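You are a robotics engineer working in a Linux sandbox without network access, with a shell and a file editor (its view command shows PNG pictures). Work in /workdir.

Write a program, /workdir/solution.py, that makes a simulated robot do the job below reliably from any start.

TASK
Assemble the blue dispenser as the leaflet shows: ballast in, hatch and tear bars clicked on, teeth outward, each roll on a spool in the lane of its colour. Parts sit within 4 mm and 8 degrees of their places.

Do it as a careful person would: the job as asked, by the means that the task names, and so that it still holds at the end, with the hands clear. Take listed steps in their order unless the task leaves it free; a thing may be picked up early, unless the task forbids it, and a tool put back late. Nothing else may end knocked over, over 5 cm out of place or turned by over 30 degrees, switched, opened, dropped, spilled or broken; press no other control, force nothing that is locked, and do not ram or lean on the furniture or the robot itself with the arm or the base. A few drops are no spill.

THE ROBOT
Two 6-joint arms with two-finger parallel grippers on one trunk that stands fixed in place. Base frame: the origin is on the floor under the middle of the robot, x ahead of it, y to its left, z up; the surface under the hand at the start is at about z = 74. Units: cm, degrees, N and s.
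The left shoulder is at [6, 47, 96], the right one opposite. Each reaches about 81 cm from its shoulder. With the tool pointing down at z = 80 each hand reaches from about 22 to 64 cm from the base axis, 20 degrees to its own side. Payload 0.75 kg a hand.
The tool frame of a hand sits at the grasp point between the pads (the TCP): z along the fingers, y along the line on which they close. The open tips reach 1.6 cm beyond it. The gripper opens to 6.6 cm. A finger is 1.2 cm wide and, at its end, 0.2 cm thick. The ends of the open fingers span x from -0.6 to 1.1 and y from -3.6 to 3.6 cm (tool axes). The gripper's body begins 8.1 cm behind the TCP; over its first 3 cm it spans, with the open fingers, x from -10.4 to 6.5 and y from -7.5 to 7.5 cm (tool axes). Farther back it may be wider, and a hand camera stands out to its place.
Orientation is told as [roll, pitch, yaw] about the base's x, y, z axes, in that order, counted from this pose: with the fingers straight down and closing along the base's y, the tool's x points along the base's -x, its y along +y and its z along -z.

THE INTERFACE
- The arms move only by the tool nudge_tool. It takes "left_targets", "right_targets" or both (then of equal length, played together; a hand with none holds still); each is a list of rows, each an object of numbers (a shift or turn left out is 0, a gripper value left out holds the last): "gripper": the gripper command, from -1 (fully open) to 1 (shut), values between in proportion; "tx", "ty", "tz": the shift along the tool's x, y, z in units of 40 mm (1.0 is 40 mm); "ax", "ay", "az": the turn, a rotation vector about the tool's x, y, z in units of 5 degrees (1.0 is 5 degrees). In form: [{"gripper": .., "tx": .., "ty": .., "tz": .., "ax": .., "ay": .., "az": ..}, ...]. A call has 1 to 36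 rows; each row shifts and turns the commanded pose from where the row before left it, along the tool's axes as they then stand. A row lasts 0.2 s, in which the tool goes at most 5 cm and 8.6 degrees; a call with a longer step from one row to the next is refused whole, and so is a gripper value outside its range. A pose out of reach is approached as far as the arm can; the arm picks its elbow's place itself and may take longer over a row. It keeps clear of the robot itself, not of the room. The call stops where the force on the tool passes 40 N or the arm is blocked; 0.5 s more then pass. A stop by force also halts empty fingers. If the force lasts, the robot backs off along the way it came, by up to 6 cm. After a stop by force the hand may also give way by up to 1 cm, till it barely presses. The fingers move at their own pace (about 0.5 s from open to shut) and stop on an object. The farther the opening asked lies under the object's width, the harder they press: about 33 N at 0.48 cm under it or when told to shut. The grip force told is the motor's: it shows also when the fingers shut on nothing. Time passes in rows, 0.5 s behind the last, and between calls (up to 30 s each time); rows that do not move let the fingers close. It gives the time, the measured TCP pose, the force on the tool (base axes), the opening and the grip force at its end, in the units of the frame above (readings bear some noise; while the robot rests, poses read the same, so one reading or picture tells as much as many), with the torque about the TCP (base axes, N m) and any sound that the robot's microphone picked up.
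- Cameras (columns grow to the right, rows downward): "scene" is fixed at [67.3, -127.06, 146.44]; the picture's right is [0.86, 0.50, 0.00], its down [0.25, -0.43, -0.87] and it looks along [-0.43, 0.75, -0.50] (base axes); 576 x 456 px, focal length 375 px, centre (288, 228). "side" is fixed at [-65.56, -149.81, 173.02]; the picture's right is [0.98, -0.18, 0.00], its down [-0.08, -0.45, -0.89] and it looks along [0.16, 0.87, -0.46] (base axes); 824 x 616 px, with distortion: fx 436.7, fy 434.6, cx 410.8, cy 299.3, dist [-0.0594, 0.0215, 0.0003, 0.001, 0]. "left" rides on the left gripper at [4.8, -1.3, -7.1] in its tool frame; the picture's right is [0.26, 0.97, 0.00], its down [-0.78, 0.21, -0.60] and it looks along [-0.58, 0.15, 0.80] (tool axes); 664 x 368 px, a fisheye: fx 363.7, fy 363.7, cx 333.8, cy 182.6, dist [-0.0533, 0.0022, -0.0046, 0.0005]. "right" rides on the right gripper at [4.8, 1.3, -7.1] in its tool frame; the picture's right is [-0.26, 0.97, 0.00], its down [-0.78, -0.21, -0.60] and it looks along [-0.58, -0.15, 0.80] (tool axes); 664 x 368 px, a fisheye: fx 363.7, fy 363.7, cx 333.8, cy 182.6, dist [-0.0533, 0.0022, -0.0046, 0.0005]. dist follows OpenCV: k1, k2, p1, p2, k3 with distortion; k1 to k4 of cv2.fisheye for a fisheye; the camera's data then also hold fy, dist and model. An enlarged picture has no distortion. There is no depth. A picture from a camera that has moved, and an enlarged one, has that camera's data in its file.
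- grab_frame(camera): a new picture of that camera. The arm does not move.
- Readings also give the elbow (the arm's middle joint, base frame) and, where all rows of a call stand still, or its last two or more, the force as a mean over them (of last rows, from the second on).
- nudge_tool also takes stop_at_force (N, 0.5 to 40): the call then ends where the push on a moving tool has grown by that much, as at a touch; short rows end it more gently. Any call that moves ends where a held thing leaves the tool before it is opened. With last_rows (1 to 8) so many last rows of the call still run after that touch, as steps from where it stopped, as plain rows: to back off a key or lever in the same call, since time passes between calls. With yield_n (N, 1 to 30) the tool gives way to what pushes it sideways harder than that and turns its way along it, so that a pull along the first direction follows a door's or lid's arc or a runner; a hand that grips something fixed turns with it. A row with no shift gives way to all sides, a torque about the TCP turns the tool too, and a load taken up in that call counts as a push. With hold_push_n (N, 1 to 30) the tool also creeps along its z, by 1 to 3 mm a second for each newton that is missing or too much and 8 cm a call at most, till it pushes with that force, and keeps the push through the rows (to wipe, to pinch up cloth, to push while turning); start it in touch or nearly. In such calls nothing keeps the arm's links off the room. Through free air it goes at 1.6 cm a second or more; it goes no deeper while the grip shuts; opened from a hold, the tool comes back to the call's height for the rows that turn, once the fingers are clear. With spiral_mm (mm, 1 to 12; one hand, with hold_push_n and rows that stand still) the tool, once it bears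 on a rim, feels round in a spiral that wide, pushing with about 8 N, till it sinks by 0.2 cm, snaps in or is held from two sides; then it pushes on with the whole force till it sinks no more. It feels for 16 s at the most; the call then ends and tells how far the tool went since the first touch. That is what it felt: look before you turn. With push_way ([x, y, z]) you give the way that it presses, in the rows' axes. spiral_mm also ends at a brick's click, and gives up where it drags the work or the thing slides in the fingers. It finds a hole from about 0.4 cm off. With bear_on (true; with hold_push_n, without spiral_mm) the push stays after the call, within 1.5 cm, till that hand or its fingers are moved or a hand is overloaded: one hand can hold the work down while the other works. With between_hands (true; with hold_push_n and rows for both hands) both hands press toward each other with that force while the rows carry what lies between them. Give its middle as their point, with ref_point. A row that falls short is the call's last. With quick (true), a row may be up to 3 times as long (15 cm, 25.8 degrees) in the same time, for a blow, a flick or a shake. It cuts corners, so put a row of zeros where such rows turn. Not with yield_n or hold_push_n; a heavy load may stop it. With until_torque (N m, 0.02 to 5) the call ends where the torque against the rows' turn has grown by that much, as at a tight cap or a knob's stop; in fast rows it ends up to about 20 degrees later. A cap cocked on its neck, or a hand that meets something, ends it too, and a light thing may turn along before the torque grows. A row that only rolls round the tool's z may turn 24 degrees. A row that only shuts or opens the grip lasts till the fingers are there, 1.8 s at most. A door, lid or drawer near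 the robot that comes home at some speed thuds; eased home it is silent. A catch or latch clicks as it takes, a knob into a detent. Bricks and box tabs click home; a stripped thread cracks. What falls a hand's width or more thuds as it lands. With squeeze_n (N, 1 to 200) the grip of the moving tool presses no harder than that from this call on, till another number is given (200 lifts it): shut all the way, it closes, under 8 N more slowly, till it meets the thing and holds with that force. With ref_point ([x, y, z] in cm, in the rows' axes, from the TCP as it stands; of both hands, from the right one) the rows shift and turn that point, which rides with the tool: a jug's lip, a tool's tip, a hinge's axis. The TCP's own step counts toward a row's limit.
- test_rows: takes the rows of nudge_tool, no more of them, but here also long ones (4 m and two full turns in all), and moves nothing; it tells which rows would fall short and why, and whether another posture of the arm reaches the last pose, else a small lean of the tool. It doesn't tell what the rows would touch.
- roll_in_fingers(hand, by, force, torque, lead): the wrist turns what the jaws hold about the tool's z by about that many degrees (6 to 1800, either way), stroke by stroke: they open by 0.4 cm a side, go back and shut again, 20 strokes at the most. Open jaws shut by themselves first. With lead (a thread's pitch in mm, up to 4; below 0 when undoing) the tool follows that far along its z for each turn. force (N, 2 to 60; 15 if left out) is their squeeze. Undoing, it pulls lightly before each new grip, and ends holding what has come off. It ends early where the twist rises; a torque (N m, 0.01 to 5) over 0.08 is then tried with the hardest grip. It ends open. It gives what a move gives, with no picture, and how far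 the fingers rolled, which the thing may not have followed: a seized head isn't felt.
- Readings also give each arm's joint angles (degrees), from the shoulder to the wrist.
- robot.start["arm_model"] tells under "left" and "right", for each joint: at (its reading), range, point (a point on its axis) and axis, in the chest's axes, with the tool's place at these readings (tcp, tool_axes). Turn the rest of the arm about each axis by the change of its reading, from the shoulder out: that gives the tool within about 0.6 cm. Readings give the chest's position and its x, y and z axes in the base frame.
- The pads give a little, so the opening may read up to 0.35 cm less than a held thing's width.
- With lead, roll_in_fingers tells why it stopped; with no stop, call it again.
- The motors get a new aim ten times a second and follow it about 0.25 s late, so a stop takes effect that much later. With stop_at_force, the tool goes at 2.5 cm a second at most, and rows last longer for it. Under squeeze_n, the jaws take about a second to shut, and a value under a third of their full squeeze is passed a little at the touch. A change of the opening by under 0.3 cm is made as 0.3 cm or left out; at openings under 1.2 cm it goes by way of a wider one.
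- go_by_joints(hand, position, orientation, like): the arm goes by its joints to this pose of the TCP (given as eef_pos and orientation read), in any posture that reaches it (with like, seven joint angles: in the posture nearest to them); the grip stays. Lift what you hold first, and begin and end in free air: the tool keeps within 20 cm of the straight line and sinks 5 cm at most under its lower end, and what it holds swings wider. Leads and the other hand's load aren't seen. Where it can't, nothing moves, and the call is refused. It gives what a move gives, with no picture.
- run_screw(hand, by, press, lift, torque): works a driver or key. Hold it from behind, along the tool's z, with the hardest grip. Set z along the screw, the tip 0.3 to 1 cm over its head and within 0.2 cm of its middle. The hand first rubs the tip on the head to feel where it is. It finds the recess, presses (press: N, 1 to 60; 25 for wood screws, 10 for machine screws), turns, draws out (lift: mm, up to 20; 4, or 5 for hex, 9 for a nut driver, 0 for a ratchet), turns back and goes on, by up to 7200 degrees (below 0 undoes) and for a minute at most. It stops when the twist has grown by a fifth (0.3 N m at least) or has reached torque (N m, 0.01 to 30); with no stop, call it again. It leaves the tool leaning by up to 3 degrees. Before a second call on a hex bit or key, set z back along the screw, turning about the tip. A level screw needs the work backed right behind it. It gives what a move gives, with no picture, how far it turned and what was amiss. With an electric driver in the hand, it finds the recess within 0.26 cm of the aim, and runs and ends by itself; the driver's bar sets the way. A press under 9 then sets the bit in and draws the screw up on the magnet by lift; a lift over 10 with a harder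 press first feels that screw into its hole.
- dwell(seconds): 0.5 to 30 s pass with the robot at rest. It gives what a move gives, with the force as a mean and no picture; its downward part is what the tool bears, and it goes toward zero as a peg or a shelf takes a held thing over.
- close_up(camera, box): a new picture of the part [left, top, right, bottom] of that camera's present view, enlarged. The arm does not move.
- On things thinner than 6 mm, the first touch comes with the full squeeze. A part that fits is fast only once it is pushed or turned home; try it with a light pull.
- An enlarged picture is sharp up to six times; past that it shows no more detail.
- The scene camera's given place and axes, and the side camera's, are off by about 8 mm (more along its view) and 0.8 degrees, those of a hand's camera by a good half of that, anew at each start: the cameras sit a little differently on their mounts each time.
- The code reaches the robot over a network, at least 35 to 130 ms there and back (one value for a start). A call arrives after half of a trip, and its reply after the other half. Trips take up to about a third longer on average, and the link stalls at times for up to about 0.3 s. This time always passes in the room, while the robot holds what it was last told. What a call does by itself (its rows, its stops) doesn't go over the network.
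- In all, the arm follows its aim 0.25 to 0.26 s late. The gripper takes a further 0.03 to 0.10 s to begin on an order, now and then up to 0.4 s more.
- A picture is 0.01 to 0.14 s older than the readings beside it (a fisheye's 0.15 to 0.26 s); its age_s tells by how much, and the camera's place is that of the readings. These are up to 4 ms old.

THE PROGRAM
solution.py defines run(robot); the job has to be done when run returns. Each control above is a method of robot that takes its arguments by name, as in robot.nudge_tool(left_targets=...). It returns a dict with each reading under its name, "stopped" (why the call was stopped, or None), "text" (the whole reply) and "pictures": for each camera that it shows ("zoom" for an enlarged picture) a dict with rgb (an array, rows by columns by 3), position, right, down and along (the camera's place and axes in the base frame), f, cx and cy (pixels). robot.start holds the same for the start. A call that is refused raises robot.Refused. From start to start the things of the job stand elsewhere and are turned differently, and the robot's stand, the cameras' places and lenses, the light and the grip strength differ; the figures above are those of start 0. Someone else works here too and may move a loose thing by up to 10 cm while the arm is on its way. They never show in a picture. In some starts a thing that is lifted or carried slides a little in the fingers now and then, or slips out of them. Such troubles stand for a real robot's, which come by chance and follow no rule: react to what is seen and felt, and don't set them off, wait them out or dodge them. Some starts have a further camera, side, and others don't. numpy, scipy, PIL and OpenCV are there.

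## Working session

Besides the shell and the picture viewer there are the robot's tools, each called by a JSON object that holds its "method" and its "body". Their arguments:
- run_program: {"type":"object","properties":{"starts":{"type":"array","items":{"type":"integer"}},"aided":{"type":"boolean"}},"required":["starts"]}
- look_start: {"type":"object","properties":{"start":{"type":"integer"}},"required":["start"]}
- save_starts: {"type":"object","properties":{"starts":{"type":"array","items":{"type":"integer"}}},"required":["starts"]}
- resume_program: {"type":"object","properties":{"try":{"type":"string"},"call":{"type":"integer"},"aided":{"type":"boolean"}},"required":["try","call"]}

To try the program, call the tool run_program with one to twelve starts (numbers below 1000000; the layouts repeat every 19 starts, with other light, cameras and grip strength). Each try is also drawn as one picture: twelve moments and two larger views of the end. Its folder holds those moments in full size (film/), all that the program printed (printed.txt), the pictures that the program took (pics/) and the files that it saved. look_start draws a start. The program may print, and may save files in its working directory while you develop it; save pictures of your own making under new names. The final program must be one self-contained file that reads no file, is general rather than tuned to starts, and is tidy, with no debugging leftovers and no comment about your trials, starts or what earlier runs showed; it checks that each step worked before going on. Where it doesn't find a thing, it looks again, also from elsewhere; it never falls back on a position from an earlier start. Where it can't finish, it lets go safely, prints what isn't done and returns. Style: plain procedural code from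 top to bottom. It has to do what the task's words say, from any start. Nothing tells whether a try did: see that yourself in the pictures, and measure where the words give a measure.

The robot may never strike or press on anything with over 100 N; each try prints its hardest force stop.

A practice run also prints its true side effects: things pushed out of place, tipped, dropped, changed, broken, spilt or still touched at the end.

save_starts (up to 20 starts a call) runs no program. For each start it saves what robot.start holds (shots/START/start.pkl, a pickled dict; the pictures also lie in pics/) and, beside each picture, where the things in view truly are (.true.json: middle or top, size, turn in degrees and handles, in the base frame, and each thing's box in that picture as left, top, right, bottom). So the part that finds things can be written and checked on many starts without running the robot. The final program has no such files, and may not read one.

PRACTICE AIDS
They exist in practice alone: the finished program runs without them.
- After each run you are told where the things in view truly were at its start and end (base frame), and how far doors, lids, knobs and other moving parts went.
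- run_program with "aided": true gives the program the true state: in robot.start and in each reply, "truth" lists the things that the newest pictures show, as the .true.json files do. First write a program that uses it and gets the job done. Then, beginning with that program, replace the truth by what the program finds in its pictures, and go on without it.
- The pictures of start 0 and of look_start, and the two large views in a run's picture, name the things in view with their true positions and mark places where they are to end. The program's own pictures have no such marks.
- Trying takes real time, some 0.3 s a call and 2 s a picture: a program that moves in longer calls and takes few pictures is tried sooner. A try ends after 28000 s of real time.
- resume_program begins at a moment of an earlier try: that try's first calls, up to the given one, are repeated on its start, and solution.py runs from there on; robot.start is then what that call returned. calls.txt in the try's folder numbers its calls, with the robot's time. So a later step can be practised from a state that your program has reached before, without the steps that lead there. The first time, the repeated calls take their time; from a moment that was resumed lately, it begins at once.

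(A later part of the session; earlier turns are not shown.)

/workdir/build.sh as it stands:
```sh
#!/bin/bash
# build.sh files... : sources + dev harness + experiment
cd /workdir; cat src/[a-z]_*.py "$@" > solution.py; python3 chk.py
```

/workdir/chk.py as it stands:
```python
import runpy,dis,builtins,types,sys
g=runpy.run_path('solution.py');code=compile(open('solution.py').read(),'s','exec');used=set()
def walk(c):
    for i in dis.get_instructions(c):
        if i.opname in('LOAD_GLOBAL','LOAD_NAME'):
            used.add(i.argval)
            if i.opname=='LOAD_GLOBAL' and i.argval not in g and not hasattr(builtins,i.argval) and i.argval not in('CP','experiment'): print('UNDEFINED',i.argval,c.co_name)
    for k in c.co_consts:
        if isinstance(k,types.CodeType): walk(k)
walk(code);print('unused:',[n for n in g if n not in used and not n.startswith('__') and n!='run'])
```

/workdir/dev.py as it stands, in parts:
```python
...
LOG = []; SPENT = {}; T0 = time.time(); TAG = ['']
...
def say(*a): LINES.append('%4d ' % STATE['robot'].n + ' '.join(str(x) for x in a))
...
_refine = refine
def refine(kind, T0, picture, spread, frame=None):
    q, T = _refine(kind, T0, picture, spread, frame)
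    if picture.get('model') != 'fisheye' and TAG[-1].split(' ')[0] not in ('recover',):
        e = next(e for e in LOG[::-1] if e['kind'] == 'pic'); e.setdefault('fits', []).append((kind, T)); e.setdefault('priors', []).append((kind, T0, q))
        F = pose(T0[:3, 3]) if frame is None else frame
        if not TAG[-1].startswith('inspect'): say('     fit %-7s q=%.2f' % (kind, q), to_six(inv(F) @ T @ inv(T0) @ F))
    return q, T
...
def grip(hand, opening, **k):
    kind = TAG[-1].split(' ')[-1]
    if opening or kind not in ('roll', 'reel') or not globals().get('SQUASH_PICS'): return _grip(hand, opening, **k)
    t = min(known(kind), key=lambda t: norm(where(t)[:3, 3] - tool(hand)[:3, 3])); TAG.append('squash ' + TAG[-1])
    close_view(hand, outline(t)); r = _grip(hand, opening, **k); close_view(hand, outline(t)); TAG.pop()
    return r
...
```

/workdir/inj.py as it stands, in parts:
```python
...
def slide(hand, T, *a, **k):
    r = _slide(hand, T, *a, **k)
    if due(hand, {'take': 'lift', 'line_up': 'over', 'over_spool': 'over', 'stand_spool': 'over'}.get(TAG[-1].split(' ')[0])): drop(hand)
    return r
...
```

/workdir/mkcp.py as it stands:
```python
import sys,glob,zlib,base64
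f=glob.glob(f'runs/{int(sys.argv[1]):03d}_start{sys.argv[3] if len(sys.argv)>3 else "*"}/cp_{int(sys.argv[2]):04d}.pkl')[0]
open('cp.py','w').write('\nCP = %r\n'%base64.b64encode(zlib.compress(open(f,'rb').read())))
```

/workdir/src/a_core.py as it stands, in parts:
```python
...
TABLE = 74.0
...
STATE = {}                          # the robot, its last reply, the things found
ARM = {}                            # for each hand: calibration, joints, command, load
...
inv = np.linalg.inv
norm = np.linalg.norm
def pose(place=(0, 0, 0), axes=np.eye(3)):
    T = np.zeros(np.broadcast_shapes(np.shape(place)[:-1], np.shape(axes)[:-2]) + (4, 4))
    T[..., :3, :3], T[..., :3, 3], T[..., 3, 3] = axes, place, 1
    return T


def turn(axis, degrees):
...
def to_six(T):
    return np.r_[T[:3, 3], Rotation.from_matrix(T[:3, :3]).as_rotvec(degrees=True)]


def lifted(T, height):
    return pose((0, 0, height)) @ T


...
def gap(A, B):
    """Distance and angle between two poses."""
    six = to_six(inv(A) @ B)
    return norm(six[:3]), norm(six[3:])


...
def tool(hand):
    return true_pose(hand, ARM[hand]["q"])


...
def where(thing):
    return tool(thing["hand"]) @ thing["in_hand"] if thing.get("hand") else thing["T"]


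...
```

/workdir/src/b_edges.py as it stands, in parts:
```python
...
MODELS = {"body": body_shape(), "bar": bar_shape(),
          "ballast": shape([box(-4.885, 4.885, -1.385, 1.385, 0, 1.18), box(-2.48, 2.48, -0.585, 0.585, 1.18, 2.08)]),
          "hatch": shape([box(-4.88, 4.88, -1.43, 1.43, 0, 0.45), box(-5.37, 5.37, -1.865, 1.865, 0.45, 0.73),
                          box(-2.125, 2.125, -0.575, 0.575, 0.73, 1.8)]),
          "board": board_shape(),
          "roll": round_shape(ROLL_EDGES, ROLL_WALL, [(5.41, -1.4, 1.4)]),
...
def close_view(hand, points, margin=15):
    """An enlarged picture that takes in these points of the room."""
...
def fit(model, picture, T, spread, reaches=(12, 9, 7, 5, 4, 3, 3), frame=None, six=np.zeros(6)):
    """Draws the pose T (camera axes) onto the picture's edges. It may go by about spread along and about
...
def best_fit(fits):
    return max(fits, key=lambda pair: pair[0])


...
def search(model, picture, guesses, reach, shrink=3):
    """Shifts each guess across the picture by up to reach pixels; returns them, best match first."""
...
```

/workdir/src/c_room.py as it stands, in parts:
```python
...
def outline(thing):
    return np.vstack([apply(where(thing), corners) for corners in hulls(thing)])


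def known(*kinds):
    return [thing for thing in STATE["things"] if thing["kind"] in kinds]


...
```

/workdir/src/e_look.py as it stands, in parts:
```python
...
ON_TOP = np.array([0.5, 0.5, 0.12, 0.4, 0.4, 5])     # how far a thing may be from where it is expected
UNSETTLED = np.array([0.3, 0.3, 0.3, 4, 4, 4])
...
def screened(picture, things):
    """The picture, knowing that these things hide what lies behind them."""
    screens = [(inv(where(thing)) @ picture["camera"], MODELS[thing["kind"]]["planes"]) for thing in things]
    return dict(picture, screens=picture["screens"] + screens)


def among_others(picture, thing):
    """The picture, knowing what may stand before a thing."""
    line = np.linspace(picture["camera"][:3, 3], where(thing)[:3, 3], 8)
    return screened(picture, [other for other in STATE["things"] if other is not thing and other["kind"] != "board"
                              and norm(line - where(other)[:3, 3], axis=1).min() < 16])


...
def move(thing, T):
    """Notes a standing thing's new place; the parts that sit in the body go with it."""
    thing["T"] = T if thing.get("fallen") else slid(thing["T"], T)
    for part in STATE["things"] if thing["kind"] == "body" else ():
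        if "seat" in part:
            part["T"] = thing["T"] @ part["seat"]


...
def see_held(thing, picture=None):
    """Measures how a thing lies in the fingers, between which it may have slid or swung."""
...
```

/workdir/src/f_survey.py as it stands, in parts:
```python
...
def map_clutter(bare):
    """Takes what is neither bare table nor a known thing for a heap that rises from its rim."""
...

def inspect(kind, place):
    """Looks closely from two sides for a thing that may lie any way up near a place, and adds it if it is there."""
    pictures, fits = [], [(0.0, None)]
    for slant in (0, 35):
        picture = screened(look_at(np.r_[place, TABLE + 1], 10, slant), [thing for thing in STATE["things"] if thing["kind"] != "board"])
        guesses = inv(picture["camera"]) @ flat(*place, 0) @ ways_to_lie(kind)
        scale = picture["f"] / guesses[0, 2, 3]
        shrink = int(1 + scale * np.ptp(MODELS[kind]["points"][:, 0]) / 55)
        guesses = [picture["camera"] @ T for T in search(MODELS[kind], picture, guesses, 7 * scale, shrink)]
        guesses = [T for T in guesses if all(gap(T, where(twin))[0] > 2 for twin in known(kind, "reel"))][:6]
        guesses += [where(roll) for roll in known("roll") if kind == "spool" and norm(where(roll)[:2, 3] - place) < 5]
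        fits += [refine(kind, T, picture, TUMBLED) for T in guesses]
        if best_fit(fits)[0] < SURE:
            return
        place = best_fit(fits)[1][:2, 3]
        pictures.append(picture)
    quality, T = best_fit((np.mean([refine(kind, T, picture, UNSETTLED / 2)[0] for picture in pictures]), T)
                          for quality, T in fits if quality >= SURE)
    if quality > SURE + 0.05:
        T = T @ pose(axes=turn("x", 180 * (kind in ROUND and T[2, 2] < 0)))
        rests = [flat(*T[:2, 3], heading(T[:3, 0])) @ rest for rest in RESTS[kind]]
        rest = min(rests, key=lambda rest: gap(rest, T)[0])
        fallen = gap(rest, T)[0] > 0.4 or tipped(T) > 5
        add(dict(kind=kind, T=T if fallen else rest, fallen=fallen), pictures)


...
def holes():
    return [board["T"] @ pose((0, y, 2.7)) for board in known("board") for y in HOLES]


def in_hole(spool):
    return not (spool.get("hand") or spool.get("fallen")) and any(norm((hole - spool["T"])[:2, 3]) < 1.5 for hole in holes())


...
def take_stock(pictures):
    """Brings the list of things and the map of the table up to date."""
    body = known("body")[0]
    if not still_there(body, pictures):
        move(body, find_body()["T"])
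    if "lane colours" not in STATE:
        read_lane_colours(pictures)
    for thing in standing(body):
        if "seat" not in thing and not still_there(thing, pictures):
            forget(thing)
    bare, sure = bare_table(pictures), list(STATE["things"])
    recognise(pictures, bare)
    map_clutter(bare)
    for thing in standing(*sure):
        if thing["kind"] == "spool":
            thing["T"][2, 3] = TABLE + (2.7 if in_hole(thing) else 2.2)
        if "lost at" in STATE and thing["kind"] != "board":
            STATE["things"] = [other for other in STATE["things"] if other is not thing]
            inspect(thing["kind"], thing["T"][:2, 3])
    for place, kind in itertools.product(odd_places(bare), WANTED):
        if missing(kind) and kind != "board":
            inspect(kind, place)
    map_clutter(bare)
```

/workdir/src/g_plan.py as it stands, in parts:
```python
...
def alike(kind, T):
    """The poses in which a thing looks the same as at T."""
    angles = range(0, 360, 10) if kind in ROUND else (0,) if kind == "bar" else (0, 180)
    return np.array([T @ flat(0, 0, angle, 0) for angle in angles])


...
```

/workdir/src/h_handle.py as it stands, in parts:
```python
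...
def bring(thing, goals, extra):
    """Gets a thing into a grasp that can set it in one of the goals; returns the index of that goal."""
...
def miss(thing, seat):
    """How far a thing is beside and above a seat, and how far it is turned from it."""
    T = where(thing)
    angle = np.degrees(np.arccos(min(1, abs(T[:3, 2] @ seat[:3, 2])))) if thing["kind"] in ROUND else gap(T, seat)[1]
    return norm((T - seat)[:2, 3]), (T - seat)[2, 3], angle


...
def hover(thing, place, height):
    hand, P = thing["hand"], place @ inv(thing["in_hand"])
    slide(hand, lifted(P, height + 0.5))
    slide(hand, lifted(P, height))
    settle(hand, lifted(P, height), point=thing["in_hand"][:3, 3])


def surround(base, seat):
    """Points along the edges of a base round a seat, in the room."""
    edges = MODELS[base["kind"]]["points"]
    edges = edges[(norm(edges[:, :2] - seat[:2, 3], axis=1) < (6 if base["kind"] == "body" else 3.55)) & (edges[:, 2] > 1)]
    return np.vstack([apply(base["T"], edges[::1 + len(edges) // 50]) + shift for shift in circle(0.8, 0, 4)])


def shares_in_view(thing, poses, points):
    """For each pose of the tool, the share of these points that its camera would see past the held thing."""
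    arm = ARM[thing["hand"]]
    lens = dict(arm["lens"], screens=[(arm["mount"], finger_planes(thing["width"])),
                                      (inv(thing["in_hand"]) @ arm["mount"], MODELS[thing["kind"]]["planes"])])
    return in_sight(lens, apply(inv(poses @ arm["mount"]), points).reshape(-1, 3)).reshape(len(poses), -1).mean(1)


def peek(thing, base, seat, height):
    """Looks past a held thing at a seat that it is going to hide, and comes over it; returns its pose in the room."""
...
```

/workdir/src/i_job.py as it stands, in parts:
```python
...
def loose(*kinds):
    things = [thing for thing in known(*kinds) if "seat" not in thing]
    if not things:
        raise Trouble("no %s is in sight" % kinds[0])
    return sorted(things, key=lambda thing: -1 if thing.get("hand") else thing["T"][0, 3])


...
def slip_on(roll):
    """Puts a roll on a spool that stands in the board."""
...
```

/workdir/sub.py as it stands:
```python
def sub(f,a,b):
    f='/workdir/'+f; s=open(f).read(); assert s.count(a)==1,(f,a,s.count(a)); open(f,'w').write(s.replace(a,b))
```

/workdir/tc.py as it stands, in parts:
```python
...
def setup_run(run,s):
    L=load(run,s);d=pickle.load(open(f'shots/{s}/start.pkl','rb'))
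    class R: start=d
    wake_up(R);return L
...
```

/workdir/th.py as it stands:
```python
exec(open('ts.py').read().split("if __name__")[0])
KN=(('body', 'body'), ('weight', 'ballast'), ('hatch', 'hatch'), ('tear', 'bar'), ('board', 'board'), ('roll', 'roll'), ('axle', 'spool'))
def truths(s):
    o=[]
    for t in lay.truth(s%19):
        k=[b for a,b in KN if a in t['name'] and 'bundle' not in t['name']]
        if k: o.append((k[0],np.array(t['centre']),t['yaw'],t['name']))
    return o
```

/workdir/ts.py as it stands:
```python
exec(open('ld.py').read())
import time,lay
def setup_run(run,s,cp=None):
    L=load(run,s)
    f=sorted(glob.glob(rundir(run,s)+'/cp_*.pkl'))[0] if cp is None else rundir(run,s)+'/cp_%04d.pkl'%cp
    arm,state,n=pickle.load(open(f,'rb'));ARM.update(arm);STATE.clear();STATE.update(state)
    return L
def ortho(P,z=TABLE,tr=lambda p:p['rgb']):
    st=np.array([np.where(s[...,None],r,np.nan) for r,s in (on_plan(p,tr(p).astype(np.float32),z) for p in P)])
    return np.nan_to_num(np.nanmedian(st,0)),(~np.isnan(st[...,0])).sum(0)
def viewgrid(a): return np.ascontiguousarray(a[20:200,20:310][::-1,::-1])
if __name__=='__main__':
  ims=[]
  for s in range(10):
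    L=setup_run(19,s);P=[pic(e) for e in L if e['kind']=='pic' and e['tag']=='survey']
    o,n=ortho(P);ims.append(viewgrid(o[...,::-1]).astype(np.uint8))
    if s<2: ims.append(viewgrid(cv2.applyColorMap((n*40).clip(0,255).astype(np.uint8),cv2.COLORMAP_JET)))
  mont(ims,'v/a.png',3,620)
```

```bash
cd /workdir && cat > t9.py <<'E'
exec(open('th.py').read())
L=setup_run('27',31,234)
roll=[t for t in STATE['things'] if t.get('hand')][0]
print(to_six(roll['in_hand']),to_six(inv(roll['hold']['G'])))
for n in (234,279):
    e=[e for e in L if e['kind']=='pic' and e['n']==n][0];p=pic(e);ARM['right']['q']=p['q'];T0=e['priors'][0][1]
    p=screened(p,[roll]);print(p['q'],T0[:3,3],where(roll)[:3,3])
    F=sorted([refine('spool',pose((x,y,0))@T0,p,ON_TOP*(1,1,3,1,1,1)) for x in (-1.2,0,1.2) for y in (-1.2,0,1.2)],key=lambda f:-f[0])
    print([(round(q,2),T[:3,3]) for q,T in F[:3]])
    sp=dict(kind='spool',T=T0);print(shares_in_view(roll,e['tool'][None],surround(sp,np.eye(4))))
# all peeks: share vs q
rows=[]
for s in (21,22,25,26,27,29,31,32,33):
    L=setup_run('27',s)
    for e in L:
        if e['kind']=='pic' and str(e['tag']).startswith('peek') and e['priors'][0][0] in('body','board','spool') and e['priors'][0][0]!=e['tag'].split()[1]:
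            k,W,h=[t for t in e['things'] if t[2]][0];pr=e['priors'][0];th=dict(kind=k,hand=h,in_hand=inv(e['tool'])@W,width=e['opening'])
            i=int(np.argmax([p[2] for p in e['priors']]))
            sh=shares_in_view(th,e['tool'][None],surround(dict(kind='spool',T=pr[1]),np.eye(4)))[0] if pr[0]=='spool' else -1
            rows.append('%d:%d %s %.2f q%.2f d%.1f'%(s,e['n'],pr[0][:3],sh,e['priors'][i][2],gap(pr[1],e['fits'][i][1])[0]))
print(' | '.join(rows))
E
python3 t9.py | sed 's/np.float64//g'
```

```text
[  0.35  -4.55   1.78  -3.9  179.6    0.29] [  0.33  -4.62   1.9    0.   180.     0.  ]
[ 62.45  43.84  66.72  -4.66  69.64 -70.56] [37.37  2.88 76.7 ] [35.42  1.69 81.13]
[(np.float32(0.58), array([37.66,  3.55, 76.86])), (np.float32(0.57), array([37.66,  3.55, 76.86])), (np.float32(0.57), array([37.66,  3.55, 76.86]))]
[0.67]
[ 59.08  44.16  66.3   -4.19  70.41 -84.06] [37.64  3.1  76.7 ] [37.31  0.66 80.99]
[(np.float32(0.5), array([37.64,  3.54, 76.79])), (np.float32(0.5), array([37.64,  3.55, 76.78])), (np.float32(0.5), array([37.64,  3.55, 76.78]))]
[0.63]
21:346 spo 0.61 q0.77 d0.3 | 21:396 bod -1.00 q0.77 d0.1 | 21:428 spo 0.69 q0.77 d0.6 | 21:486 spo 0.72 q0.81 d0.4 | 21:521 bod -1.00 q0.78 d0.2 | 21:547 spo 0.71 q0.84 d0.9 | 21:563 spo 0.66 q0.84 d0.1 | 22:279 spo 0.67 q0.77 d0.3 | 22:302 spo 0.63 q0.81 d0.2 | 22:326 spo 0.64 q0.85 d0.1 | 22:385 spo 0.69 q0.82 d0.4 | 22:433 bod -1.00 q0.82 d0.3 | 22:468 spo 0.69 q0.73 d0.6 | 22:487 spo 0.67 q0.82 d0.3 | 22:505 spo 0.67 q0.76 d0.2 | 22:564 spo 0.66 q0.83 d0.3 | 22:606 bod -1.00 q0.81 d0.1 | 22:642 spo 0.58 q0.86 d0.6 | 22:726 boa -1.00 q0.81 d1.3 | 22:750 spo 0.75 q0.87 d0.1 | 25:318 spo 0.64 q0.80 d0.2 | 25:356 bod -1.00 q0.84 d0.2 | 25:388 spo 0.66 q0.79 d0.4 | 25:427 bod -1.00 q0.83 d0.1 | 25:463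 boa -1.00 q0.80 d0.6 | 25:483 spo 0.64 q0.83 d0.0 | 26:464 spo 0.67 q0.79 d0.1 | 26:514 bod -1.00 q0.82 d0.1 | 26:543 spo 0.70 q0.78 d0.5 | 26:600 bod -1.00 q0.78 d0.1 | 26:624 boa -1.00 q0.81 d0.6 | 26:648 spo 0.67 q0.85 d0.1 | 26:732 boa -1.00 q0.82 d0.3 | 26:753 spo 0.70 q0.87 d0.0 | 26:792 bod -1.00 q0.87 d0.1 | 27:259 spo 0.64 q0.67 d0.2 | 27:297 bod -1.00 q0.90 d0.1 | 27:328 spo 0.44 q0.92 d0.3 | 27:394 spo 0.66 q0.83 d0.5 | 29:292 spo 0.59 q0.66 d0.3 | 29:366 boa -1.00 q0.80 d0.3 | 29:388 spo 0.79 q0.78 d0.1 | 29:425 bod -1.00 q0.57 d0.3 | 29:452 spo 0.73 q0.83 d0.2 | 29:512 boa -1.00 q0.78 d0.1 | 29:535 spo 0.79 q0.78 d0.1 | 31:234 spo 0.67 q0.25 d0.0 | 31:279 spo 0.63 q0.19 d1.4 | 31:398 spo 0.69 q0.60 d0.5 | 31:445 bod -1.00 q0.80 d0.1 | 31:474 spo 0.59 q0.94 d0.1 | 31:492 spo 0.53 q0.94 d0.2 | 31:533 bod -1.00 q0.81 d0.1 | 32:345 spo 0.70 q0.74 d0.1 | 32:383 bod -1.00 q0.56 d0.2 | 32:455 spo 0.72 q0.78 d0.4 | 32:535 boa -1.00 q0.66 d1.0 | 32:558 spo 0.77 q0.82 d1.1 | 32:599 bod -1.00 q0.75 d0.1 | 32:636 spo 0.73 q0.70 d0.5 | 32:653 spo 0.73 q0.75 d0.3 | 32:690 bod -1.00 q0.81 d0.2 | 32:709 bod -1.00 q0.77 d0.1 | 32:729 bod -1.00 q0.84 d0.1 | 32:795 bod -1.00 q0.80 d0.1 | 32:830 bod -1.00 q0.71 d0.0 | 32:865 bod -1.00 q0.84 d0.0 | 33:283 spo 0.67 q0.80 d0.2 | 33:381 spo 0.67 q0.79 d0.2 | 33:456 spo 0.71 q0.86 d0.5 | 33:470 spo 0.66 q0.77 d0.3 | 33:506 bod -1.00 q0.87 d0.1
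```

```bash
cd /workdir && cat > os.py <<'E'
import sys,re,glob
for d in sorted(glob.glob('runs/%03d_start*'%int(sys.argv[1]))):
    out=None;hand=''
    for l in open(d+'/trace.txt'):
        w=re.sub(r'\s+',' ',l).strip().replace('[ ','[')
        m=re.search(r'\(0 (\w)\w+ w1.5/(t\d+)',w)
        if m: hand=m[1]+m[2]
        if ' over_spool' in w and '!!' not in w: out=[d[-3:].strip('t')+':'+w.split()[0],hand];fits=[];continue
        if out is None: continue
        v=re.search(r'\[(.*?)\]',w)
        if ' wiggle' in w: out.append('W')
        elif ' dip' in w: out.append('[%s]'%' '.join('%.1f'%float(x) for x in v[1].split()))
        elif 'fit pinched roll' in w and len(fits)<3:
            fits.append(1)
            if len(fits)==1: out.append('tilt %.0f %.0f'%tuple(map(float,v[1].split()[3:5])))
        elif 'let_go' in w: out.append('GO')
        elif 'fit spool' in w: out.append('sp(%s)'%' '.join('%.1f'%float(x) for x in v[1].split()[:2]))
        elif ' poke' in w: out.append('POKE')
        elif '!! push_home' in w: out.append('FAIL')
        elif ' plan ' in w or 'recover' in w: print(*out);out=None
E
python3 os.py 27
```

```text
21:348 rt44 [0.1 -0.2 2.3] [-0.0 -0.2 1.6] tilt -6 0 GO sp(-0.0 0.2)
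21:430 lt1 W [-0.1 -0.2 2.2] W [-0.1 -0.3 1.9] tilt -7 -0 GO sp(0.1 -0.0) FAIL
21:488 lt1 [-0.1 -0.2 2.6] [-0.0 -0.3 1.5] tilt -1 0 GO sp(0.1 -0.1)
21:549 lt36 W W [0.2 -0.6 2.9] W W [0.5 -0.8 2.9] tilt 0 -0
21:565 lt34 W W [0.2 -0.6 2.8] [-0.1 -0.5 1.4] tilt -1 -1 GO sp(0.1 -0.2)
22:281 rt0 W W [-0.2 -0.4 2.9] W W [-0.2 -0.9 2.9] tilt 0 -0
22:304 rt0 W W [0.1 -0.5 2.9] W W [0.1 -1.1 3.0] tilt 0 1
22:328 rt1 W [0.1 -0.3 2.2] W [0.1 -0.2 1.6] tilt -8 2 GO sp(0.1 0.2) FAIL
22:387 lt2 W [0.1 -0.0 1.6] [0.1 -0.0 1.6] tilt -1 0 GO sp(-0.1 0.2)
22:470 lt0 W [0.1 -0.1 2.1] W [0.1 -0.0 1.7] tilt 7 2
22:489 lt1 W W [0.0 -0.5 2.9] W W [-0.1 -0.8 2.9] tilt 0 -0
22:507 lt0 W [0.0 -0.3 2.6] W [-0.0 -0.2 1.9] tilt 10 5 GO sp(0.2 -0.2) FAIL
22:566 lt1 [0.1 -0.1 2.4] [0.1 -0.1 1.7] tilt -0 1 GO sp(-0.1 0.1)
22:644 lt14 [-0.1 -0.2 2.5] [-0.1 -0.2 1.7] tilt -0 -0 GO sp(-0.0 0.1)
22:752 lt13 [0.1 -0.2 2.3] [0.1 -0.2 1.8] tilt -1 0 GO sp(0.0 -0.1)
25:320 rt35 [0.0 -0.1 2.4] [0.1 -0.1 1.6] tilt -1 -1 GO sp(0.1 -0.1)
25:390 lt0 [-0.0 -0.2 2.5] [-0.0 -0.3 1.8] tilt -0 0 GO sp(0.1 -0.1)
25:485 lt0 [-0.0 -0.3 2.5] [0.0 -0.1 1.7] tilt -0 -0 GO sp(-0.1 0.1)
26:466 lt36 W [0.0 -0.3 1.7] [0.0 -0.3 1.7] tilt -3 0 GO sp(-0.1 0.0)
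26:545 lt1 W [-0.0 -0.1 2.3] [0.1 -0.1 1.8] tilt -3 2 GO sp(0.2 0.0)
26:650 lt0 W W [0.4 -0.2 2.7] W [0.0 -0.4 1.0] tilt -2 3 GO sp(-0.4 -0.3)
26:755 lt0 [-0.0 -0.0 2.4] [0.0 -0.1 1.8] tilt -1 -0 GO sp(0.1 0.0)
27:261 rt26 W [0.0 -0.3 2.3] [-0.0 -0.3 1.6] tilt -1 2 GO sp(0.1 -0.1)
27:330 lt35 [0.1 -0.1 2.6] [0.1 -0.1 1.9] tilt -3 1 GO sp(0.0 -0.1)
27:396 lt1 W [-0.1 -0.2 2.0] [-0.0 -0.2 1.9] tilt -3 0 GO sp(-0.1 -0.1)
29:294 rt44 W [0.2 -0.3 1.4] [0.1 -0.3 1.5] tilt -2 5 GO sp(-0.0 0.3)
29:390 lt1 W W [-0.0 -0.2 1.7] [-0.0 -0.2 1.6] tilt -1 1 GO sp(0.1 -0.1)
29:454 lt0 [0.1 -0.2 2.5] [0.1 -0.3 1.5] tilt -1 1 GO sp(0.1 -0.1)
29:537 lt1 W [0.1 -0.1 2.3] W [-0.1 -0.1 1.4] tilt -3 -1 GO sp(-0.1 -0.0)
31:400 rt0 W [-0.0 -0.1 1.6] [-0.0 -0.1 1.6] tilt -1 -0 GO sp(-0.0 -0.2)
31:476 lt26 W W [-0.4 -0.4 2.9] W W [-0.8 -0.5 2.9] tilt -1 2
31:494 lt28 W [0.1 -0.1 1.9] [0.1 -0.2 1.8] tilt -2 1 GO sp(-0.2 0.1)
32:347 lt14 [-0.0 -0.1 2.4] [-0.0 -0.2 1.6] tilt -0 -0 GO sp(-0.0 -0.1)
32:457 lt25 W [-0.1 -0.3 1.8] [-0.5 -0.3 2.1] tilt -5 3 GO sp(-0.4 -0.1)
32:560 lt14 [0.1 -0.2 2.6] [0.1 -0.2 1.7] tilt -3 2 GO sp(-0.1 0.0)
32:638 lt0 W [0.0 -0.4 2.6] W [0.0 -0.3 1.7] tilt -10 1
32:655 lt2 [0.0 0.1 2.6] [0.1 -0.1 1.5] tilt -1 0 GO sp(-0.0 -0.1)
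33:285 lt1 W [0.0 -0.3 2.2] W [0.1 -0.4 1.6] tilt -1 1 GO sp(-0.1 0.1) sp(-0.1 -0.2)
33:383 lt0 W [-0.1 -0.4 2.1] W [-0.2 -0.5 1.3] tilt -1 -0 GO sp(-0.2 -0.1)
33:458 lt0 W [-0.1 -0.2 2.3] W [-0.1 -0.3 1.7] tilt -9 0
33:472 lt2 [-0.1 -0.2 2.4] [-0.0 -0.1 1.9] tilt -0 -0 GO sp(0.0 -0.0)
```

```bash
cd /workdir && grep "=====" runs/027_start22/trace.txt; N=$(grep "===== fit_roll" runs/027_start22/trace.txt | head -1 | awk '{print $1}'); python3 mkcp.py 27 $N 22; cat > x.py <<'E'
STOP_AT_RECOVER = 3
def both(roll, spool, seat):
    h = roll['hand']; P = close_view(h, outline(roll)); pinch = pose(roll['hold']['point'])
    q1, T = best_fit(_refine('pinched roll', where(roll) @ pinch @ pose(axes=turn('x', a)) @ inv(pinch), among_others(P, roll), UNSETTLED, where(roll) @ pinch) for a in (0, -7, 7))
    q2, S = _refine('spool', spool['T'], among_others(P, spool), np.array([.3, .3, .15, 1, 1, 1]))
    LOG[-1].update(fits=[('pinched roll', T), ('spool', S)], priors=[('pinched roll', T, q1), ('spool', S, q2)])
    six = to_six(inv(S @ seat) @ T); move(spool, S)
    return S @ seat, '[%5.2f %5.2f %4.2f |%3.0f %3.0f q%.1f]' % (*six[:5], q2)
def trials(roll):
    spools, seats = [s for s in loose('spool') if in_hole(s)], alike('roll', np.eye(4))
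    index = bring(roll, np.vstack([lifted(s['T'] @ seats, 2.2) for s in spools]), 1.6)
    spool, seat = spools[index // len(seats)], seats[index % len(seats)]; h = roll['hand']
    place = peek(roll, spool, seat, 3.5); TAG.append('trial')
    for dx, dy, a in [(0, 0, 0), (0, 0, 0), (0, 0, 3), (0, .15, 0), (0, -.15, 0), (.15, 0, 0), (-.15, 0, 0), (0, .3, 0), (0, -.3, 0), (.3, 0, 0), (0, .3, 3), (0, -.3, 3), (0, .5, 3), (0, 0, 0)]:
        hover(roll, place @ pose((dx, dy, 0), turn('x', a)), 3.6)
        place, t0 = both(roll, spool, seat); out = [t0]
        for height in (2.35, 1.65):
            slide(h, lifted(tool(h), height - miss(roll, place)[1]), step=0.25)
            out.append('%.2f' % miss(roll, place)[1]); place, t = both(roll, spool, seat); out.append(t)
        slide(h, lifted(tool(h), 4.5 - miss(roll, place)[1])); see_held(roll); place = both(roll, spool, seat)[0]
        say('TRIAL', h[0], '%5.2f %5.2f %d' % (dx, dy, a), *out)
    TAG.pop()
def experiment():
    for lane in range(2):
        roll = min(loose('roll'), key=lambda t: norm(t['colour'] - STATE['lane colours'][lane]))
        trials(roll); slip_on(roll)
E
./build.sh dev.py cp.py x.py; echo $N
```

```text
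  65 ===== fit_ballast real 258 clock 131.8
  94 ===== fit_hatch real 355 clock 210.3
 177 ===== fit_bar real 604 clock 378.7
 205 ===== fit_bar real 694 clock 427.0
 233 ===== fit_bar real 780 clock 483.1
 264 ===== fit_roll real 877 clock 541.3
 457 ===== fit_roll real 1551 clock 958.1
 631 ===== fit_roll real 2229 clock 1300.8
unused: ['STOP_AT_RECOVER']
264
```

{"method": "resume_program", "body": {"try": "027_start22", "call": 264, "aided": true}}

```text
start 22: the program ran to its end; ended at 1350 s after 502 calls; force stops 0; side effects: none; picture: runs/028_start22/film.png
truly, at the start (base frame, cm): blue dispenser body middle [47.0, -9.1, 78.6], turned -78.0 degrees; axle spool middle [36.9, 5.8, 76.7], turned 101.0 degrees; cream stay tape roll middle [51.2, -31.2, 75.5], turned -36.0 degrees; axle spool middle [46.8, 7.7, 76.7], turned 101.0 degrees; purple stay tape roll middle [55.9, 21.9, 75.5], turned 83.0 degrees; axle spool middle [56.6, 9.5, 76.7], turned 101.0 degrees; red stay tape roll middle [31.2, 18.3, 75.5], turned 97.0 degrees; iron ballast weight middle [31.6, -11.7, 75.0], turned 83.0 degrees; steel tear bar middle [40.0, -34.3, 74.5], turned -16.0 degrees; steel tear bar middle [62.9, -24.5, 74.5], turned 172.0 degrees; steel tear bar middle [33.9, -28.5, 74.5], turned -79.0 degrees; black ballast hatch middle [61.0, -49.5, 74.9], turned 165.0 degrees; spool board middle [46.8, 7.7, 74.6], turned -79.0 degrees
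truly, at the end (base frame, cm): blue dispenser body middle [47.0, -9.1, 78.6], turned -78.0 degrees; axle spool middle [33.3, 2.2, 76.7], turned 107.0 degrees; cream stay tape roll middle [41.8, 7.6, 76.7], turned 39.0 degrees; axle spool middle [41.7, 7.5, 76.7], turned 129.0 degrees; purple stay tape roll middle [59.7, 23.4, 75.5], turned 38.0 degrees; axle spool middle [50.3, 12.7, 76.7], turned 57.0 degrees; red stay tape roll middle [31.2, 18.3, 75.5], turned 97.0 degrees; iron ballast weight middle [41.7, -10.2, 76.4], turned 101.0 degrees; steel tear bar middle [37.5, -11.1, 81.8], turned -78.0 degrees; steel tear bar middle [36.3, -5.6, 81.8], turned -78.0 degrees; steel tear bar middle [38.7, -16.6, 81.8], turned -78.0 degrees; black ballast hatch middle [41.8, -10.2, 78.5], turned -78.0 degrees; spool board middle [41.7, 7.4, 74.6], turned -58.0 degrees; long partition middle [48.8, -70.7, 76.8], turned -81.0 degrees; dispenser leaflet middle [78.4, -9.7, 87.3], turned -74.0 degrees; long partition middle [53.2, -70.0, 76.8], turned -81.0 degrees
  File "solution.py", line 2079, in g   File "solution.py", line 1937, in slip_on <run_path>.Trouble: no spool stands in the board
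seated 5 calls 766 real 3016
```

```bash
cd /workdir && grep TRIAL runs/028_start22/trace.txt | sed 's/TRIAL//'; python3 os.py 28
```

```text
 293  r  0.00  0.00 0 [-0.01  0.05 3.66 |  0   0 q0.7] 2.97 [ 0.03 -0.06 2.95 | -1   0 q0.5] 2.21 [ 0.06 -0.04 2.61 | -6   0 q0.4]
 307  r  0.00  0.00 0 [-0.00 -0.01 3.58 |  0  -0 q0.7] 2.78 [-0.01 -0.07 2.86 | -2  -0 q0.5] 2.47 [-0.02 -0.08 2.72 | -4  -0 q0.4]
 321  r  0.00  0.00 3 [ 0.06  0.10 3.66 |  3  -0 q0.7] 3.21 [-0.02  0.03 3.07 |  2   0 q0.5] 2.04 [-0.01  0.12 2.69 | -6   0 q0.5]
 335  r  0.00  0.15 0 [-0.02  0.21 3.48 |  0  -0 q0.7] 3.08 [-0.03  0.12 2.92 | -0  -0 q0.5] 2.20 [-0.03  0.03 2.63 | -6  -0 q0.4]
 350  r  0.00 -0.15 0 [ 0.05 -0.09 3.77 |  0  -0 q0.8] 3.06 [-0.02 -0.17 2.90 | -1  -0 q0.4] 2.29 [-0.03  0.02 2.67 | -5  -1 q0.5]
 363  r  0.15  0.00 0 [ 0.15  0.09 3.51 |  0  -0 q0.7] 3.05 [ 0.04 -0.00 2.99 | -1  -0 q0.6] 1.70 [ 0.02 -0.17 1.70 |  0  -0 q0.7]
 378  r -0.15  0.00 0 [-0.13 -0.03 3.39 |  0   0 q0.8] 3.03 [-0.28 -0.06 3.03 | -0   0 q0.6] 1.56 [-0.06 -0.11 1.79 | -3  -1 q0.7]
 396  r  0.00  0.30 0 [-0.06  0.31 3.51 |  1  -0 q0.7] 3.02 [-0.06  0.18 2.95 | -0   0 q0.6] 2.46 [-0.09  0.15 2.72 | -5  -0 q0.5]
 415  r  0.00 -0.30 0 [ 0.08 -0.37 3.52 |  0  -0 q0.8] 3.13 [ 0.06 -0.46 3.05 | -0  -0 q0.7] 3.17 [ 0.06 -0.77 3.03 | -0  -0 q0.7]
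 429  r  0.30  0.00 0 [ 0.18 -0.37 3.70 |  0   0 q0.7] 3.09 [ 0.21 -0.49 3.06 | -0   0 q0.7] 3.14 [ 0.23 -0.91 3.13 | -1  -0 q0.7]
 445  r  0.00  0.30 3 [ 0.30 -0.62 3.76 |  3   0 q0.7] 3.01 [ 0.37 -0.71 2.95 |  2   1 q0.7] 2.92 [ 0.42 -0.92 2.97 |  1   1 q0.8]
 461  r  0.00 -0.30 3 [ 0.02 -0.22 3.72 |  3  -0 q0.7] 2.22 [ 0.01 -0.24 2.21 |  3  -0 q0.7] 1.72 [ 0.01 -0.24 1.75 |  3  -0 q0.7]
 473  r  0.00  0.50 3 [-0.02  0.64 3.31 |  3   1 q0.6] 3.15 [-0.06  0.60 3.14 |  2   0 q0.5] 2.03 [ 0.04  0.33 2.76 | -6   0 q0.5]
 486  r  0.00  0.00 0 [ 0.01 -0.03 3.72 |  0  -0 q0.7] 2.49 [-0.04 -0.18 2.46 |  0  -0 q0.7] 1.87 [-0.02 -0.20 1.82 |  0  -0 q0.7]
 562  l  0.00  0.00 0 [-0.00  0.00 3.75 | -1   0 q0.9] 2.88 [ 0.01  0.00 2.94 | -2   1 q0.9] 2.48 [ 0.12  0.07 2.75 | -5   3 q0.6]
 581  l  0.00  0.00 0 [ 0.02  0.01 3.44 |  0  -1 q0.8] 3.15 [ 0.09 -0.01 3.06 | -0  -0 q0.8] 2.18 [ 0.24 -0.03 2.52 | -5   8 q0.8]
 597  l  0.00  0.00 3 [ 0.77 -0.57 3.82 |  4  -1 q0.8] 3.16 [ 0.86 -0.64 3.08 |  1   0 q0.8] 2.84 [ 1.10 -0.81 3.03 |  0   0 q0.8]
 613  l  0.00  0.15 0 [-0.07  0.26 3.53 |  1  -0 q0.7] 3.16 [ 0.01  0.20 3.00 | -0  -0 q0.7] 2.37 [ 0.15  0.23 2.78 | -7   3 q0.8]
 625  l  0.00 -0.15 0 [ 0.03 -0.19 3.39 |  1  -0 q0.8] 3.17 [ 0.14 -0.24 3.05 |  0  -1 q0.8] 2.73 [ 0.19 -0.11 2.68 | -1   3 q0.8]
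 637  l  0.15  0.00 0 [ 0.26 -0.06 3.61 | -0  -0 q0.8] 3.39 [ 0.34 -0.10 3.26 | -1  -1 q0.9] 3.48 [ 0.95 -0.29 3.38 | -2  -2 q0.7]
 654  l -0.15  0.00 0 [ 0.84 -0.51 3.59 | -1  -1 q0.8] 3.51 [ 0.94 -0.91 3.29 | -2  -1 q0.8] 3.38 [ 1.14 -1.26 3.23 | -2  -1 q0.6]
 667  l  0.00  0.30 0 [ 0.19 -0.12 3.61 | -1  -1 q0.8] 3.43 [ 0.42 -0.31 3.31 | -2  -1 q0.9] 3.42 [ 0.62 -0.71 3.37 | -3  -2 q0.8]
 680  l  0.00 -0.30 0 [ 0.31 -0.71 3.45 | -1  -0 q0.8] 3.37 [ 0.43 -0.97 3.24 | -2  -1 q0.8] 3.36 [ 0.52 -1.40 3.30 | -2  -1 q0.7]
 696  l  0.30  0.00 0 [ 0.64 -0.49 3.64 | -1  -1 q0.8] 3.46 [ 0.83 -0.80 3.26 | -2  -1 q0.8] 3.42 [ 1.06 -1.29 3.32 | -2  -1 q0.6]
 712  l  0.00  0.30 3 [ 0.25 -0.17 3.67 |  1  -1 q0.8] 3.41 [ 0.39 -0.31 3.33 |  0  -1 q0.8] 3.33 [ 0.60 -0.86 3.34 | -1  -2 q0.8]
 728  l  0.00 -0.30 3 [ 0.37 -1.11 3.50 |  2  -1 q0.7] 3.41 [ 0.59 -1.69 3.24 |  1  -1 q0.8] 3.31 [ 0.78 -2.03 3.17 | -0  -2 q0.6]
 747  l  0.00  0.50 3 [ 0.14 -0.32 3.64 |  1  -1 q0.8] 3.43 [ 0.42 -0.79 3.32 |  0  -1 q0.8] 3.39 [ 0.53 -1.09 3.34 | -1  -2 q0.8]
 759  l  0.00  0.00 0 [-0.04 -0.13 3.49 |  0  -0 q0.8] 3.29 [ 0.25 -0.36 3.24 | -1  -1 q0.8] 3.32 [ 0.39 -0.63 3.30 | -2  -1 q0.8]
22:506 rt36 W [-0.1 0.1 1.2] W W [0.0 -0.0 3.6] tilt 3 -0
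22:524 rt37 W [-0.4 0.1 1.4] [-0.6 0.1 1.6] tilt -2 -1 GO sp(-0.4 -0.3)
```

```bash
cd /workdir && python3 - <<'E'
from sub import sub
sub('src/f_survey.py','''    return not (spool.get("hand") or spool.get("fallen")) and any(norm((hole - spool["T"])[:2, 3]) < 1.5 for hole in holes())
''','''    return not (spool.get("hand") or spool.get("fallen")) and spool["T"][2, 3] > TABLE + 2.5
''')
sub('src/f_survey.py','''        if thing["kind"] == "spool":
            thing["T"][2, 3] = TABLE + (2.7 if in_hole(thing) else 2.2)
''','')
sub('src/f_survey.py','''            inspect(kind, place)
    map_clutter(bare)
''','''            inspect(kind, place)
    for spool in known("spool"):
        if not spool.get("fallen"):
            spool["T"][2, 3] = TABLE + (2.7 if any(norm((hole - spool["T"])[:2, 3]) < 2 for hole in holes()) else 2.2)
    map_clutter(bare)
''')
E
cat > x.py <<'E'
STOP_AT_RECOVER = 3
def squash(roll):
    global SQUASH
    h = roll['hand']; P = among_others(close_view(h, outline(roll)), roll); pinch = pose(roll['hold']['point']); old = SQUASH; out = []
    for k in (0.96, 0.97, 0.98, 0.99, 1.0):
        SQUASH = pose((0, 4.6, 0.8), np.diag([1, k, 1])) @ pose((0, -4.6, -0.8))
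        q, T = _refine('pinched roll', where(roll), P, np.array([.1, .03, .05, 3, 3, 1]), where(roll) @ pinch)
        q = fit(MODELS['pinched roll'], P, inv(P['camera']) @ T, np.full(6, 0.01), (2, 2))[0]
        out.append('%.2f:%.2f/%.1f' % (k, q, to_six(inv(where(roll)) @ T)[3]))
    SQUASH = old
    return ' '.join(out)
def both(roll, spool, seat):
    h = roll['hand']; P = close_view(h, outline(roll)); pinch = pose(roll['hold']['point'])
    q1, T = best_fit(_refine('roll', where(roll) @ pinch @ pose(axes=turn('x', a)) @ inv(pinch), among_others(P, roll), UNSETTLED, where(roll) @ pinch) for a in (0, -7))
    q2, S = _refine('spool', spool['T'], among_others(P, spool), np.array([.3, .3, .15, 1, 1, 1]))
    LOG[-1].update(fits=[('roll', T), ('spool', S)], priors=[('roll', T, q1), ('spool', S, q2)])
    six = to_six(inv(S @ seat) @ T); move(spool, S)
    return S @ seat, '[%5.2f %5.2f %4.2f |%3.0f %3.0f q%.1f]' % (*six[:5], q2)
def trials(roll):
    spools, seats = [s for s in loose('spool') if in_hole(s)], alike('roll', np.eye(4))
    index = bring(roll, np.vstack([lifted(s['T'] @ seats, 2.2) for s in spools]), 1.6)
    spool, seat = spools[index // len(seats)], seats[index % len(seats)]; h = roll['hand']
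    place = peek(roll, spool, seat, 3.5); TAG.append('trial')
    hover(roll, place, 4.2)
    for f in (200, 20, 12, 8):
        grip(h, 0, squeeze_n=f); say('TRIAL squeeze', f, ARM[h]['opening'], STATE['robot'].reply[h + '_grasp_force'], squash(roll))
    for dx, dy, f in [(0, 0, 12), (0, 0, 8), (0, .15, 10), (0, -.15, 10), (.15, 0, 10), (-.15, 0, 10), (0, .3, 10), (0, -.3, 10), (.3, 0, 10), (0, 0, 10)]:
        grip(h, 0, squeeze_n=f)
        hover(roll, place @ pose((dx, dy, 0)), 3.6)
        place, t0 = both(roll, spool, seat); out = [t0]
        for height in (2.35, 1.65):
            slide(h, lifted(tool(h), height - miss(roll, place)[1]), step=0.25)
            out.append('%.2f' % miss(roll, place)[1]); place, t = both(roll, spool, seat); out.append(t)
        grip(h, 0, squeeze_n=200)
        slide(h, lifted(tool(h), 4.5 - miss(roll, place)[1])); see_held(roll); place = both(roll, spool, seat)[0]
        say('TRIAL', h[0], '%5.2f %5.2f %d' % (dx, dy, f), *out)
    TAG.pop()
def experiment():
    trials(min(loose('roll'), key=lambda t: norm(t['colour'] - STATE['lane colours'][0])))
E
./build.sh dev.py cp.py x.py
```

```text
unused: ['STOP_AT_RECOVER']
```

{"method": "resume_program", "body": {"try": "027_start22", "call": 264, "aided": true}}

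```text
start 22: the program ran to its end; ended at 849 s after 202 calls; force stops 0; side effects: lane roll1 is still touched; picture: runs/029_start22/film.png
truly, at the start (base frame, cm): blue dispenser body middle [47.0, -9.1, 78.6], turned -78.0 degrees; axle spool middle [36.9, 5.8, 76.7], turned 101.0 degrees; cream stay tape roll middle [51.2, -31.2, 75.5], turned -36.0 degrees; axle spool middle [46.8, 7.7, 76.7], turned 101.0 degrees; purple stay tape roll middle [55.9, 21.9, 75.5], turned 83.0 degrees; axle spool middle [56.6, 9.5, 76.7], turned 101.0 degrees; red stay tape roll middle [31.2, 18.3, 75.5], turned 97.0 degrees; iron ballast weight middle [31.6, -11.7, 75.0], turned 83.0 degrees; steel tear bar middle [40.0, -34.3, 74.5], turned -16.0 degrees; steel tear bar middle [62.9, -24.5, 74.5], turned 172.0 degrees; steel tear bar middle [33.9, -28.5, 74.5], turned -79.0 degrees; black ballast hatch middle [61.0, -49.5, 74.9], turned 165.0 degrees; spool board middle [46.8, 7.7, 74.6], turned -79.0 degrees
truly, at the end (base frame, cm): blue dispenser body middle [47.0, -9.1, 78.6], turned -78.0 degrees; axle spool middle [35.1, 2.6, 76.7], turned 94.0 degrees; cream stay tape roll middle [35.1, 2.7, 80.7], turned 115.0 degrees; axle spool middle [44.7, 5.9, 76.7], turned 107.0 degrees; purple stay tape roll middle [55.9, 21.9, 75.5], turned 83.0 degrees; axle spool middle [54.3, 8.9, 76.7], turned 108.0 degrees; red stay tape roll middle [31.2, 18.3, 75.5], turned 97.0 degrees; steel tear bar middle [37.5, -11.1, 81.8], turned -78.0 degrees; steel tear bar middle [36.3, -5.7, 81.8], turned -78.0 degrees; steel tear bar middle [38.7, -16.6, 81.8], turned -78.0 degrees; black ballast hatch middle [41.8, -10.2, 78.5], turned -78.0 degrees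; spool board middle [44.7, 5.8, 74.6], turned -72.0 degrees
seated 5 calls 466 real 820
```

```bash
cd /workdir && grep TRIAL runs/029_start22/trace.txt | sed 's/TRIAL//'
```

```text
 284  squeeze 200 1.35 27.7 0.96:0.93/0.0 0.97:0.90/0.3 0.98:0.84/0.7 0.99:0.68/1.1 1.00:0.65/1.5
 286  squeeze 20 1.37 17.7 0.96:0.93/-0.2 0.97:0.94/0.2 0.98:0.92/0.5 0.99:0.81/0.8 1.00:0.66/1.3
 288  squeeze 12 1.39 11.3 0.96:0.93/-0.4 0.97:0.94/-0.0 0.98:0.91/0.3 0.99:0.86/0.6 1.00:0.67/1.0
 290  squeeze 8 1.41 8.7 0.96:0.94/-0.5 0.97:0.94/-0.1 0.98:0.94/0.2 0.99:0.91/0.6 1.00:0.79/0.8
 302  r  0.00  0.00 12 [-0.03  0.04 3.54 |  1  -0 q0.8] 2.10 [ 0.04 -0.06 2.06 |  0  -0 q0.6] 1.53 [ 0.06 -0.06 1.53 |  1  -0 q0.7]
 321  r  0.00  0.00 8 [-0.04  0.04 3.59 |  1  -1 q0.7] 2.42 [ 0.02 -0.15 2.26 |  1  -0 q0.7] 1.84 [ 0.04 -0.15 1.72 |  1  -0 q0.7]
 338  r  0.00  0.15 10 [-0.06  0.07 3.41 |  1  -0 q0.7] 2.48 [-0.02 -0.07 2.35 |  0  -1 q0.7] 1.60 [ 0.00 -0.15 1.55 |  1  -1 q0.7]
 354  r  0.00 -0.15 10 [-0.01 -0.23 3.34 |  1  -1 q0.7] 2.48 [ 0.12 -0.12 2.36 |  1  -1 q0.7] 1.75 [ 0.11 -0.09 1.65 |  1  -1 q0.7]
 373  r  0.15  0.00 10 [ 0.18 -0.06 3.51 |  1  -0 q0.7] 2.65 [ 0.15 -0.12 2.51 |  1  -0 q0.7] 1.64 [ 0.14 -0.12 1.52 |  1  -0 q0.7]
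 391  r -0.15  0.00 10 [-0.16  0.03 3.40 |  1  -0 q0.7] 2.51 [-0.11 -0.10 2.36 |  1  -0 q0.6] 1.71 [-0.07 -0.11 1.59 |  1  -0 q0.7]
 411  r  0.00  0.30 10 [ 0.10  0.23 3.35 |  1  -1 q0.7] 2.93 [ 0.04  0.20 2.76 | -1  -1 q0.6] 1.17 [-0.04  0.02 1.26 |  1   0 q0.7]
 430  r  0.00 -0.30 10 [-0.00 -0.24 3.57 |  1  -0 q0.8] 2.21 [-0.02 -0.15 2.06 |  1  -1 q0.6] 1.75 [-0.06 -0.11 1.61 |  1  -1 q0.7]
 451  r  0.30  0.00 10 [ 0.33  0.06 3.50 |  1  -1 q0.7] 2.28 [ 0.14 -0.12 2.18 |  0  -0 q0.7] 1.64 [ 0.09 -0.07 1.59 |  1   0 q0.7]
 466  r  0.00  0.00 10 [-0.05 -0.02 3.63 |  0  -0 q0.7] 2.79 [-0.05 -0.16 2.58 |  1   1 q0.7] 1.65 [ 0.30 -0.09 1.59 | -0  13 q0.6]
```

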